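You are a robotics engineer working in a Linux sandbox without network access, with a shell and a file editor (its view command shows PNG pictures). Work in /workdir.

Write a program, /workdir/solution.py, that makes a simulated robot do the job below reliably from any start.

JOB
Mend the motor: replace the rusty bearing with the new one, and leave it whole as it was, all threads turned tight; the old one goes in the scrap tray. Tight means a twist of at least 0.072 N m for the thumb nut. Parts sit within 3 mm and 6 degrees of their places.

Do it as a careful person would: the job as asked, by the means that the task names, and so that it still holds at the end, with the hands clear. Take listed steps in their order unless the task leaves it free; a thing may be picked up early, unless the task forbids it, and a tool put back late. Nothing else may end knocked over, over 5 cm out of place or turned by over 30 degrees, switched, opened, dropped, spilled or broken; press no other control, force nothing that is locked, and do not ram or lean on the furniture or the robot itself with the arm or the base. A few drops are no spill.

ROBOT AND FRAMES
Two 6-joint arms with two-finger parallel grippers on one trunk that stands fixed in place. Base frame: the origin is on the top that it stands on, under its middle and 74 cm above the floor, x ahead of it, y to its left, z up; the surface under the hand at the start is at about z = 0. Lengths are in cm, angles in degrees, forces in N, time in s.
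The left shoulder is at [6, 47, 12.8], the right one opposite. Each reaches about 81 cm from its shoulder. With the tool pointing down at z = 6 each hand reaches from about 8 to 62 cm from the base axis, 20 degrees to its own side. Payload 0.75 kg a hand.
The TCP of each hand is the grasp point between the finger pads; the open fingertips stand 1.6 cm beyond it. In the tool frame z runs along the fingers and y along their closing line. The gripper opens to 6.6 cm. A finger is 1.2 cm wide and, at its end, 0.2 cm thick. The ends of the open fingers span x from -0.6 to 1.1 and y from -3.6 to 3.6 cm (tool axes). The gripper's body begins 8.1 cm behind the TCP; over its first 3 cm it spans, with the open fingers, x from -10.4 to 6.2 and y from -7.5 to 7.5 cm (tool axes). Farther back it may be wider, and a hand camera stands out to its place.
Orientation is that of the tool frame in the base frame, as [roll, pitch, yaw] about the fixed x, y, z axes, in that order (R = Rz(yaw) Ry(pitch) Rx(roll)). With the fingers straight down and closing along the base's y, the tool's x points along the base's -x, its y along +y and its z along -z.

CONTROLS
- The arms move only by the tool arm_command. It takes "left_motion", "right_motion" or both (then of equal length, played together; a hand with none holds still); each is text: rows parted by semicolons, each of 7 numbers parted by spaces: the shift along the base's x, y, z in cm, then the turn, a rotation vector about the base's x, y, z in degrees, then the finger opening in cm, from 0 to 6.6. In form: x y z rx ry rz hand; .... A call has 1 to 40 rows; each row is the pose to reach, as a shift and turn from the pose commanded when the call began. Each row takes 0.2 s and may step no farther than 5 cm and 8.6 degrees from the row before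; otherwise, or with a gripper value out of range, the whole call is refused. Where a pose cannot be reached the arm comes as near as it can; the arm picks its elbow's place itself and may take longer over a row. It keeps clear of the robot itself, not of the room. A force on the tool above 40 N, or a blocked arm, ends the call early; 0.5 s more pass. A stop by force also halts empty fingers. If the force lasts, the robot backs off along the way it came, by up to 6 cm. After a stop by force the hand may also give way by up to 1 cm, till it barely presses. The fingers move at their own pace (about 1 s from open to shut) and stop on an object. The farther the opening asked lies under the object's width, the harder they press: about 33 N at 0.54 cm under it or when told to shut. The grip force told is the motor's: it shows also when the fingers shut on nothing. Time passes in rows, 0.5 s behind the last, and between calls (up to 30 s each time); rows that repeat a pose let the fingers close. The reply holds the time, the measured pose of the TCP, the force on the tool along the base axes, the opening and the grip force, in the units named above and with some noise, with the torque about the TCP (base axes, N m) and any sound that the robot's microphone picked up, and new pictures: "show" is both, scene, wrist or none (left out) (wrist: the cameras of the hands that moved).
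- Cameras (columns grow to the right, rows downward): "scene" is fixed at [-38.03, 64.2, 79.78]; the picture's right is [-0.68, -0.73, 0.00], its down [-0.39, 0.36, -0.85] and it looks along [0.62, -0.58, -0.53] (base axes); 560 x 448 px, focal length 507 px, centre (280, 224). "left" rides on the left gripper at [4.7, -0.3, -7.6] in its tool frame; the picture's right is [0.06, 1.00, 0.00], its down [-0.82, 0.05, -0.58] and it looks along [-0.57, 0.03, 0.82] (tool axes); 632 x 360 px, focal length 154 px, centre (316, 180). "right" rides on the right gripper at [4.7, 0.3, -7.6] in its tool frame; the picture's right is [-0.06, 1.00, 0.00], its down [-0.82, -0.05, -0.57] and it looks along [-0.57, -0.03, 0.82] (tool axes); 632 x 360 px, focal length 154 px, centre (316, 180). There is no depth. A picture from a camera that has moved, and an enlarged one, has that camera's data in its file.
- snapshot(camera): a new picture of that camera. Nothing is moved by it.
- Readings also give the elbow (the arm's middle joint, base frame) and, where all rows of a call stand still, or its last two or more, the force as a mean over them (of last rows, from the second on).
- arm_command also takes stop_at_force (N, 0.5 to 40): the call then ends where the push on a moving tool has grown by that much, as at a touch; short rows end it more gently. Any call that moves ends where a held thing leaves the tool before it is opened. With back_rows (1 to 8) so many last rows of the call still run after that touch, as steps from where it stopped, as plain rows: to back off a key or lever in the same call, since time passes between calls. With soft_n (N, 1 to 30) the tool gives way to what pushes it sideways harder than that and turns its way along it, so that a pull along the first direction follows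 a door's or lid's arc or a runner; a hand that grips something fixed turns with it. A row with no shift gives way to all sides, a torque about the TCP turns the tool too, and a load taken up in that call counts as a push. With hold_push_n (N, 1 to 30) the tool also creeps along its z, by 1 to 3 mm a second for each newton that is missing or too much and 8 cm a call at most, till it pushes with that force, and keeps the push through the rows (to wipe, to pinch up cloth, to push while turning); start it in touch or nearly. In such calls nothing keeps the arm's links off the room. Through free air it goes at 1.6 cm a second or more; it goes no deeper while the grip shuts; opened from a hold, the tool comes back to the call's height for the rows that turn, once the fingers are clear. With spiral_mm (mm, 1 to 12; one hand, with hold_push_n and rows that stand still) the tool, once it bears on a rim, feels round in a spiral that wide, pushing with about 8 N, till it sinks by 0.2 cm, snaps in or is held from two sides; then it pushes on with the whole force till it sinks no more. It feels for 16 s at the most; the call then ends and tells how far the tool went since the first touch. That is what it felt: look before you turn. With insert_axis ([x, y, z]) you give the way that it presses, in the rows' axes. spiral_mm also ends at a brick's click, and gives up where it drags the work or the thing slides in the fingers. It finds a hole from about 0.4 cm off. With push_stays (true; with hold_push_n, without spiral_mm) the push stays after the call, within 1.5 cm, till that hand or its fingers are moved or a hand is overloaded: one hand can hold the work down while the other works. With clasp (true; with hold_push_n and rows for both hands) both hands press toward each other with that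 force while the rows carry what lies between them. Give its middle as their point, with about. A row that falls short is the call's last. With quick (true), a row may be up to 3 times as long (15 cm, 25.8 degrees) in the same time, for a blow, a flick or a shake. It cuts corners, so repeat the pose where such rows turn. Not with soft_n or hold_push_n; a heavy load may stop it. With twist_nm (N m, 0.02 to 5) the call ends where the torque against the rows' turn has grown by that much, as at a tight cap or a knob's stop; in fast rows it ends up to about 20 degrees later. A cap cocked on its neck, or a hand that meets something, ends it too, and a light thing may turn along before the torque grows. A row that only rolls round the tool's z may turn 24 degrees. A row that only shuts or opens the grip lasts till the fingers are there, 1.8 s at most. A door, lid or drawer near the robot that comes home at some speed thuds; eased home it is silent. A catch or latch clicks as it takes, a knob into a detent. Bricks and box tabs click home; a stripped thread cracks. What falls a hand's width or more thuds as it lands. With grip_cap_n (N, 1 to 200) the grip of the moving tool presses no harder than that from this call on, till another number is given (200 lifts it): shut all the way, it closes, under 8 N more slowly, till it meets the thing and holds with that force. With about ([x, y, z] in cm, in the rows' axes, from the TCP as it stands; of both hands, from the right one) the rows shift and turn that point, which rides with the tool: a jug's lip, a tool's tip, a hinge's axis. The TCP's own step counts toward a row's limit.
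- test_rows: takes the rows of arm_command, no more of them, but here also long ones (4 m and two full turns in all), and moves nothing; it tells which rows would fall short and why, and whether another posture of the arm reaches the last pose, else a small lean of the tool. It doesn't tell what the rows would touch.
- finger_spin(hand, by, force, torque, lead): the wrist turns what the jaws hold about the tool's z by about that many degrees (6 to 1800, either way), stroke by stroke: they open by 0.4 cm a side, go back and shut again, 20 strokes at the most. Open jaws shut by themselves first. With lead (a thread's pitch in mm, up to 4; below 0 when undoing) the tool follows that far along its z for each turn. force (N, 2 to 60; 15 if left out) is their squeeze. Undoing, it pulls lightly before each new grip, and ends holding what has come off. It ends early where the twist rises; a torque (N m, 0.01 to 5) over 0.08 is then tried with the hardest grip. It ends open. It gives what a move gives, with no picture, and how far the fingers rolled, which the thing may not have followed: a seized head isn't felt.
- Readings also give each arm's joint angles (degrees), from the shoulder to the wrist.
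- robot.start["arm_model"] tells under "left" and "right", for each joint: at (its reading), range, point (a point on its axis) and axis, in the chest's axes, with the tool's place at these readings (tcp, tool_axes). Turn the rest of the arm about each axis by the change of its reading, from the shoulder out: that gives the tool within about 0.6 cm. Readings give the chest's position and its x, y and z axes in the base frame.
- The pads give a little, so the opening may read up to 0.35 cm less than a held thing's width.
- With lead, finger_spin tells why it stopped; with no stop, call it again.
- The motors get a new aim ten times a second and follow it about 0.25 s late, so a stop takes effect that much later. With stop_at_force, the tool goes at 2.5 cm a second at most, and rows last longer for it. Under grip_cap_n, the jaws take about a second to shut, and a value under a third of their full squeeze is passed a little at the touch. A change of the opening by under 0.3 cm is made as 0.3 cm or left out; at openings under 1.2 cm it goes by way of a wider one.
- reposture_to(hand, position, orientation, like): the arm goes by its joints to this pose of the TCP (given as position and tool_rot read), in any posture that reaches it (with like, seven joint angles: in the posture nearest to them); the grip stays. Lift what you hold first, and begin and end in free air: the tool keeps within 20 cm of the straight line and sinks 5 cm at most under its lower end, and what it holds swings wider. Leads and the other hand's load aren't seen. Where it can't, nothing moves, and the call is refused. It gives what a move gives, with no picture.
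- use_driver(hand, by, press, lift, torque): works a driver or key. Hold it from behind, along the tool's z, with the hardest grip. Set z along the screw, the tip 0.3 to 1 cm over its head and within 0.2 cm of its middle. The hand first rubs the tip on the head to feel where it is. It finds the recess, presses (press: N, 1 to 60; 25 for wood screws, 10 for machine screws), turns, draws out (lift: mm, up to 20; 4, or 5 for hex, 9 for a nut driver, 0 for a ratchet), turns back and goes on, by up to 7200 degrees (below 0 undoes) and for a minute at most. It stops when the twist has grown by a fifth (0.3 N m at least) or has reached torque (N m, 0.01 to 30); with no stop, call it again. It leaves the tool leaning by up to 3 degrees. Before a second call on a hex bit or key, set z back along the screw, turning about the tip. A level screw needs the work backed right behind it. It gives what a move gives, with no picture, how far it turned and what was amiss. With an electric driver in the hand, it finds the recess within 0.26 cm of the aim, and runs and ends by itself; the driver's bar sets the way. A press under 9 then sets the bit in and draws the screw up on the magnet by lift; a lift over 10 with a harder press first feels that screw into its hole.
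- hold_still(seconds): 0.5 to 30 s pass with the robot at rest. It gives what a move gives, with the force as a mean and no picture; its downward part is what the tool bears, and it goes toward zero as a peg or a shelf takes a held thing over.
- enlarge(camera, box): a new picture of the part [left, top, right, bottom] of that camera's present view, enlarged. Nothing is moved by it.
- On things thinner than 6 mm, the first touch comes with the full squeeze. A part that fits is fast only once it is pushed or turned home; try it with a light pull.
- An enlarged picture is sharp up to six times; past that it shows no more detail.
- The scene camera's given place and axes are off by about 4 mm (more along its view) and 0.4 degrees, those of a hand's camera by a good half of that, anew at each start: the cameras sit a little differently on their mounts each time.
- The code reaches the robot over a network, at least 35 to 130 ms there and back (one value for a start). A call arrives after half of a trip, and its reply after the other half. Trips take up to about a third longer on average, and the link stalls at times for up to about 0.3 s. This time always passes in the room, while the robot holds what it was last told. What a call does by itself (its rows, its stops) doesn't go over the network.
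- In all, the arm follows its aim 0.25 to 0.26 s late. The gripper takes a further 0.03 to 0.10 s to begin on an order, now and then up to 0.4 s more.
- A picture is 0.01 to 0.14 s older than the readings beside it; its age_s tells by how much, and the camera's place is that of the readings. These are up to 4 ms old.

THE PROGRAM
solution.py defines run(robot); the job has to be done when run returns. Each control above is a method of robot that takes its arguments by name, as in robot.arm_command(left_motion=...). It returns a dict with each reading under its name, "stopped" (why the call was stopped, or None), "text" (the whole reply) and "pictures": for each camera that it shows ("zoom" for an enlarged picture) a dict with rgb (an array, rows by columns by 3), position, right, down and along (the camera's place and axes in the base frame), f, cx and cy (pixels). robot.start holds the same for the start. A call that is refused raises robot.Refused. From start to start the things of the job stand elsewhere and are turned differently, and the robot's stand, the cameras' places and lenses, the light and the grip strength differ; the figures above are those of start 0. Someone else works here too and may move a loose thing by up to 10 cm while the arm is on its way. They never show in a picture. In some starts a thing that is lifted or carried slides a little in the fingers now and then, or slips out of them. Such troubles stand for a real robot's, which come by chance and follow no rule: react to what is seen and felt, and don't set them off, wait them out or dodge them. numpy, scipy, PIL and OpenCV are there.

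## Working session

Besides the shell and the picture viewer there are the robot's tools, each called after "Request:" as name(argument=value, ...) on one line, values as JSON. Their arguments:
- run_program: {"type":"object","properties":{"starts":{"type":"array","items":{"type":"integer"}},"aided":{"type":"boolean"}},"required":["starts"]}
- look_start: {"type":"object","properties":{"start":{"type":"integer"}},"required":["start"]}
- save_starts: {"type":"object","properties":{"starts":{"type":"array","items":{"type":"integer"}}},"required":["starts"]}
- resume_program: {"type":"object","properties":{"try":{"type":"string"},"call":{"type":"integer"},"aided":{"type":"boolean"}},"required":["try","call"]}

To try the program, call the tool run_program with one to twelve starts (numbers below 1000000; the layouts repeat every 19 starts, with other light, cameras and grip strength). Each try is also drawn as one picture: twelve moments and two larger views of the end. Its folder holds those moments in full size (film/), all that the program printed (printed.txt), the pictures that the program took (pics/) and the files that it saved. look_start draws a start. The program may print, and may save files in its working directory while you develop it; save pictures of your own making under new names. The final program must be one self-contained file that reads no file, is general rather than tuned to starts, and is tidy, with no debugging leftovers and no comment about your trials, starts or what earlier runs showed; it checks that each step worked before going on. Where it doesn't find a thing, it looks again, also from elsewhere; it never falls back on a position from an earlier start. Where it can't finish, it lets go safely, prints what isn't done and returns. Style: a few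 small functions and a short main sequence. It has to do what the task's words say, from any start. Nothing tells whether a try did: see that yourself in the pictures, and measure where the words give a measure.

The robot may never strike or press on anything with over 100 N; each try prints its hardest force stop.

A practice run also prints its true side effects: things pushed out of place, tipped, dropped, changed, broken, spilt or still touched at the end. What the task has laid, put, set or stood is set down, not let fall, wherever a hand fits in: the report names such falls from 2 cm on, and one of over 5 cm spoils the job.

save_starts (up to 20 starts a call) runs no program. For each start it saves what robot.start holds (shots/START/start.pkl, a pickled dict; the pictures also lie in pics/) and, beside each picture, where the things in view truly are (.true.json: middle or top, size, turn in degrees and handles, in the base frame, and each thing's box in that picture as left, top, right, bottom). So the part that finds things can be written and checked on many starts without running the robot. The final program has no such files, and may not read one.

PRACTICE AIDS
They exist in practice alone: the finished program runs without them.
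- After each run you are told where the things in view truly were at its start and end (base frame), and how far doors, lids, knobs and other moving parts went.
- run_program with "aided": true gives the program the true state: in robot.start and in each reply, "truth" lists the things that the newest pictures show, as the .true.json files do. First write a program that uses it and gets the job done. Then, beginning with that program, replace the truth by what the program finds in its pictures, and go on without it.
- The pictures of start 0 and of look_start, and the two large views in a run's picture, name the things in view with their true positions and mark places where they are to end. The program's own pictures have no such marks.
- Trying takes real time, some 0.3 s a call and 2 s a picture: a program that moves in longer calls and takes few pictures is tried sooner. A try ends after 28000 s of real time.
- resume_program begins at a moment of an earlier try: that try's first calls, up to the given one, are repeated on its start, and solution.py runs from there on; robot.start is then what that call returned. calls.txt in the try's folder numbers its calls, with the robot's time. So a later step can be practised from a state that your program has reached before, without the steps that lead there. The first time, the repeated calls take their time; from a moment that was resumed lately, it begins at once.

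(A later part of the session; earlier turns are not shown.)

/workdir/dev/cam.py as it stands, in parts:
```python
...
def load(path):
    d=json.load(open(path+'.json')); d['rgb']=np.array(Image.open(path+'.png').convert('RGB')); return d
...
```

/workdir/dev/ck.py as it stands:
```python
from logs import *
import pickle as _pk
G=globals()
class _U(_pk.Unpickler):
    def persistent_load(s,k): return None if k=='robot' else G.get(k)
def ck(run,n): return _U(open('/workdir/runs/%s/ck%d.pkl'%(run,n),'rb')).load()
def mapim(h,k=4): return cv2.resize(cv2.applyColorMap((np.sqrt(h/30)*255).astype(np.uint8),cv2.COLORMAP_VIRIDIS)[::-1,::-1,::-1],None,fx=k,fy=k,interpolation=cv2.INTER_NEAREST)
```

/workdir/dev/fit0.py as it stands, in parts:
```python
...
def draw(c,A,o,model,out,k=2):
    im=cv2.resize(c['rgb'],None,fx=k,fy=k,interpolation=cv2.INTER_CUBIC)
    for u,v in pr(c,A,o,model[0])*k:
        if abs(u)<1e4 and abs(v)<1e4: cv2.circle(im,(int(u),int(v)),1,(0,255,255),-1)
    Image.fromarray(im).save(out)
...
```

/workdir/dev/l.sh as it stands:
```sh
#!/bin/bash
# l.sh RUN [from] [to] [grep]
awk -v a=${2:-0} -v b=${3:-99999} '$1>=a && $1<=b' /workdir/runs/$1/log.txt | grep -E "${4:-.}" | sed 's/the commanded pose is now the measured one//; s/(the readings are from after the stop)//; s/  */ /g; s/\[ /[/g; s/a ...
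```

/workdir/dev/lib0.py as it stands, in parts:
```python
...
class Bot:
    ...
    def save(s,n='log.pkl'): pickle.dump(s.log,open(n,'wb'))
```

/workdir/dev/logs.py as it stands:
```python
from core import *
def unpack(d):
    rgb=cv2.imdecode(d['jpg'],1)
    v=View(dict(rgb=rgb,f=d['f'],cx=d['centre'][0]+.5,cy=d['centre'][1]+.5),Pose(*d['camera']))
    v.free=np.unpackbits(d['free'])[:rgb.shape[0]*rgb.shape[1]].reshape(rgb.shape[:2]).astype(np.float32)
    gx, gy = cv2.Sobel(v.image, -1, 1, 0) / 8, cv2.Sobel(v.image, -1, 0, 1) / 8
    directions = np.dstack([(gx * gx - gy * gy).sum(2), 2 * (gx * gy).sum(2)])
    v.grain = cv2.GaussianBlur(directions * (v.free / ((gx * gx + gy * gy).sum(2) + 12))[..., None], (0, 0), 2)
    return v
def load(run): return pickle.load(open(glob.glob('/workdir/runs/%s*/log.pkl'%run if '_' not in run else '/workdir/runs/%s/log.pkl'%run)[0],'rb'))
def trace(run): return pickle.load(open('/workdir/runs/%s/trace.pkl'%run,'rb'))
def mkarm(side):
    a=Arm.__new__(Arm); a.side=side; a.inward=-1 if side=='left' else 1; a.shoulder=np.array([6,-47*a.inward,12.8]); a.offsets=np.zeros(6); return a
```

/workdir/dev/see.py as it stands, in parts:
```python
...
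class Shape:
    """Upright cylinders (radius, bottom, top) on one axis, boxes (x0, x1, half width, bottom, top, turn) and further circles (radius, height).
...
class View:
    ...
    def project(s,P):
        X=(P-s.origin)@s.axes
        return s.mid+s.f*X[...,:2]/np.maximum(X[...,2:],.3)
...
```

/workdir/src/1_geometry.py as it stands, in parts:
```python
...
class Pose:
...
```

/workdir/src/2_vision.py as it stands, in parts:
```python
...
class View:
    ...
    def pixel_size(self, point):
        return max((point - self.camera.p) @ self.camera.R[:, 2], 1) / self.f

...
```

```bash
cd /workdir && dev/l.sh 044_start0
```

```text
 499 0.0 ===== 11 fit the new bearing
 504 670.5 MISS new bearing r 2 [9.76 -7.4 0. ] tilt [0. 0.] yaw 30.0 0.00/0.00 rel [1.58 0.23 5.27] w4.47 true [12.7, -2.0] foot 0.0 tilt 0 yaw -86.0
 511 680.6 look new bearing r 2 [14.3 0.29 0.2 ] tilt [0.2 -0.4] yaw -60.0 0.87/1.00 rel [1.19 -0.25 5.5 ] w4.47 true [14.0, -0.2] foot 0.0 tilt 0 yaw -86.0
 513 682.0 look new bearing r 0.5 [14.3 0.3 0.2] tilt [-0.2 -0.2] yaw -60.0 0.87/1.00 rel [0.09 -0.13 2.35] w4.47 true [14.0, -0.2] foot 0.0 tilt 0 yaw -86.0
 522 689.2 go err [-0.4 0.1 -0.13] 3.2
 523 690.4 grasp [14.18 -0.09 2.06] F [-26.2 -14. 9.8] w3.11
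 525 691.4 look new bearing r 0.4 [14.23 -0.33 0.3 ] tilt [0.5 0.7] yaw -64.1 0.82/1.00 rel [0.11 -0.01 1.89] w3.09 true [13.9, -0.8] foot 0.1 tilt 1 yaw -85.0
 528 694.1 look new bearing r 0.6 [14.16 -0.4 0.21] tilt [-0.1 -0.2] yaw -64.1 0.88/1.00 rel [0.14 0.02 2.01] w4.49 true [13.8, -0.8] foot 0.0 tilt 0 yaw -85.0
 528 694.1 TROUBLE the new bearing did not come up
 533 698.5 look new bearing r 2 [14.15 -0.39 0.21] tilt [0.7 -0.2] yaw -49.1 0.88/1.00 rel [0.76 -0.25 5.67] w4.49 true [13.8, -0.8] foot 0.0 tilt 0 yaw -85.0
 535 700.0 look new bearing r 0.5 [14.14 -0.39 0.23] tilt [-0.1 -0.2] yaw -49.1 0.84/1.00 rel [-0.01 -0.67 3.63] w4.51 true [13.8, -0.8] foot 0.0 tilt 0 yaw -85.0
 541 705.4 STOP  row 1 (right hand): the arm was blocked (hand on something outside); 
 543 707.3 TROUBLE stopped in row 1 (right hand): the arm was blocked (hand on something outside); 
 550 715.5 look new bearing r 2 [14.16 -0.42 0.19] tilt [0.1 -0.1] yaw -79.1 0.92/1.00 rel [0.93 -0.14 5.61] w4.49 true [13.8, -0.8] foot 0.0 tilt 0 yaw -85.0
 552 717.0 look new bearing r 0.5 [14.17 -0.4 0.2 ] tilt [-0.1 -0.3] yaw -79.1 0.89/1.00 rel [0.05 -0.14 2.47] w4.49 true [13.8, -0.8] foot 0.0 tilt 0 yaw -85.0
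 562 724.8 go err [-0.54 0.16 0.01] 1.9
 563 725.9 grasp [13.81 -0.28 2.13] F [-23.8 13.6 5.1] w3.07
 565 726.9 look new bearing r 0.4 [14.01 -1.05 0.4 ] tilt [0.6 2.1] yaw -76.0 0.88/1.00 rel [-0.05 -0. 2.01] w3.07 true [13.7, -1.5] foot 0.2 tilt 2 yaw -85.0
 568 729.8 look new bearing r 0.6 [13.99 -1.11 0.22] tilt [-0.1 -0.2] yaw -75.9 0.88/1.00 rel [-0.01 -0.05 2.34] w4.45 true [13.6, -1.6] foot 0.0 tilt 0 yaw -85.0
 568 729.8 TROUBLE the new bearing did not come up
 575 738.8 look new bearing r 2 [13.98 -1.08 0.15] tilt [0.1 -0.5] yaw -30.9 0.89/1.00 rel [1.75 -0.49 6.02] w4.41 true [13.6, -1.6] foot 0.0 tilt 0 yaw -85.0
 577 740.3 look new bearing r 0.5 [14.01 -1.04 0.21] tilt [-0.2 -0.4] yaw -30.9 0.83/1.00 rel [0.35 -0.21 2.45] w4.45 true [13.6, -1.6] foot 0.0 tilt 0 yaw -85.0
 586 747.4 go err [-0.46 0.02 -0.12] 3.9
 587 748.2 STOP  row 1 (right hand): the force on the tool passed its limit at 53 N ; 
 589 750.1 TROUBLE stopped in row 1 (right hand): the force on the tool passed its limit at 53 N ; 
 597 759.1 look new bearing r 2 [14.24 -1.51 0.17] tilt [0.3 -0.2] yaw -60.9 0.92/1.00 rel [0.98 -0.69 5.55] w4.39 true [13.9, -1.9] foot 0.0 tilt 0 yaw -87.0
 599 760.5 look new bearing r 0.5 [14.25 -1.47 0.22] tilt [-0.1 -0.3] yaw -60.9 0.89/1.00 rel [0.42 0.08 2.29] w4.39 true [13.9, -1.9] foot 0.0 tilt 0 yaw -87.0
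 603 763.9 grasp [14.49 -1.67 2.09] F [-2.3 -7.2 10.9] w3.11
 605 764.8 look new bearing r 0.4 [14.3 -1.84 1.21] tilt [-0. 0.5] yaw -61.3 0.86/1.00 rel [0.54 -0.01 1.81] w3.11 true [13.9, -2.3] foot 1.0 tilt 1 yaw -87.0
 609 770.9 look new bearing r 0.4 [25.51 -0.52 18.72] tilt [0.1 -0.7] yaw 0.3 0.90/1.00 rel [0.54 -0. 1.82] w3.09 true [25.0, -1.0] foot 18.6 tilt 0 yaw -26.0
 613 773.3 look new bearing r 0.4 [25.42 -0.6 17.59] tilt [-0.1 -0.3] yaw 0.3 0.87/1.00 rel [0.54 -0. 1.82] w3.09 true [24.9, -1.0] foot 17.5 tilt 0 yaw -26.0
 620 781.7 push_down [25.57 -0.35 15.54] F [-0.8 -1.3 5.2] w3.09
 621 781.7 look new bearing r 0.4 [25.5 -0.49 13.62] tilt [-0.3 -0.7] yaw -0.3 0.89/0.83 rel [0.53 -0.01 1.83] w3.09 true [25.0, -1.0] foot 13.5 tilt 0 yaw -26.0
 627 788.9 push_down [25.51 -0.29 15.56] F [-0.7 -2.5 6.4] w3.09
 628 788.9 look new bearing r 0.4 [25.46 -0.47 13.65] tilt [-0.6 -1.4] yaw 0.3 0.91/0.92 rel [0.53 -0.01 1.83] w3.09 true [25.0, -1.0] foot 13.5 tilt 1 yaw -26.0
 633 808.0 STOP  row 3 (right hand): it sank and bears again, or is held from two sides; 
 633 808.0 SPIRAL ['the right tool went since the first touch: [0.05, 0.25, -0.69]']
 635 809.9 push_down [25.62 -0.16 14.92] F [-0.1 -0.2 4. ] w3.09
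 636 809.9 look new bearing r 0.4 [25.46 -0.54 13.15] tilt [0.1 -0.9] yaw -0.5 0.86/0.83 rel [0.72 -0.01 1.64] w3.09 true [25.0, -1.0] foot 13.0 tilt 0 yaw -27.0
 639 811.9 look new bearing r 0.6 [25.43 -0.54 13.16] tilt [0.1 -0.8] yaw -0.5 0.89/0.83 rel [0.66 -0.01 1.63] w4.49 true [25.0, -1.0] foot 13.0 tilt 0 yaw -27.0
 649 821.0 strain -4 16.50 [25.69 0.39 16.46] F [3.7 9.9 16.2] w1.60
 650 822.0 strain -7 16.16 [25.71 0.39 16.45] F [3.4 8.8 19.5] w1.60
 651 822.8 strain -10 16.15 [25.63 0.29 16.2 ] F [3.5 10.3 20.6] w1.60
 652 823.7 strain -13 15.90 [25.62 0.25 16.17] F [2.9 7. 20.4] w1.60
 653 824.5 strain -16 15.87 [25.63 0.24 16.05] F [0.9 7.3 20.3] w1.60
 654 825.4 strain -19 15.75 [25.64 0.25 15.88] F [3.3 10.8 22.6] w1.60
 655 826.4 strain -22 15.58 [25.65 0.26 15.74] F [3.6 12.5 26.6] w1.60
 656 827.4 strain -25 15.44 [25.64 0.24 15.63] F [3.2 13.4 27.4] w1.60
 657 828.3 strain -28 15.33 [25.64 0.27 14.96] F [4.5 16.1 27.2] w1.60
 658 829.2 STOP  row 2 (right hand): the force on the tool passed its limit at 40 N ; 
 660 831.1 strain -31 14.69 [25.66 0.26 14.94] F [-0.4 -0.1 6.3] w1.60
 664 834.1 look new bearing r 2 [25.44 -0.54 11.61] tilt [0.1 -2.3] yaw -0.0 0.96/0.92 rel [0.42 0.05 5.18] w4.49 true [25.0, -1.0] foot 11.4 tilt 2 yaw -27.0
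 666 835.3 look new bearing r 0.5 [25.42 -0.51 11.53] tilt [0.4 -2.2] yaw -0.0 0.88/0.92 rel [0.44 -0.02 2.59] w4.49 true [25.0, -1.0] foot 11.4 tilt 2 yaw -27.0
```

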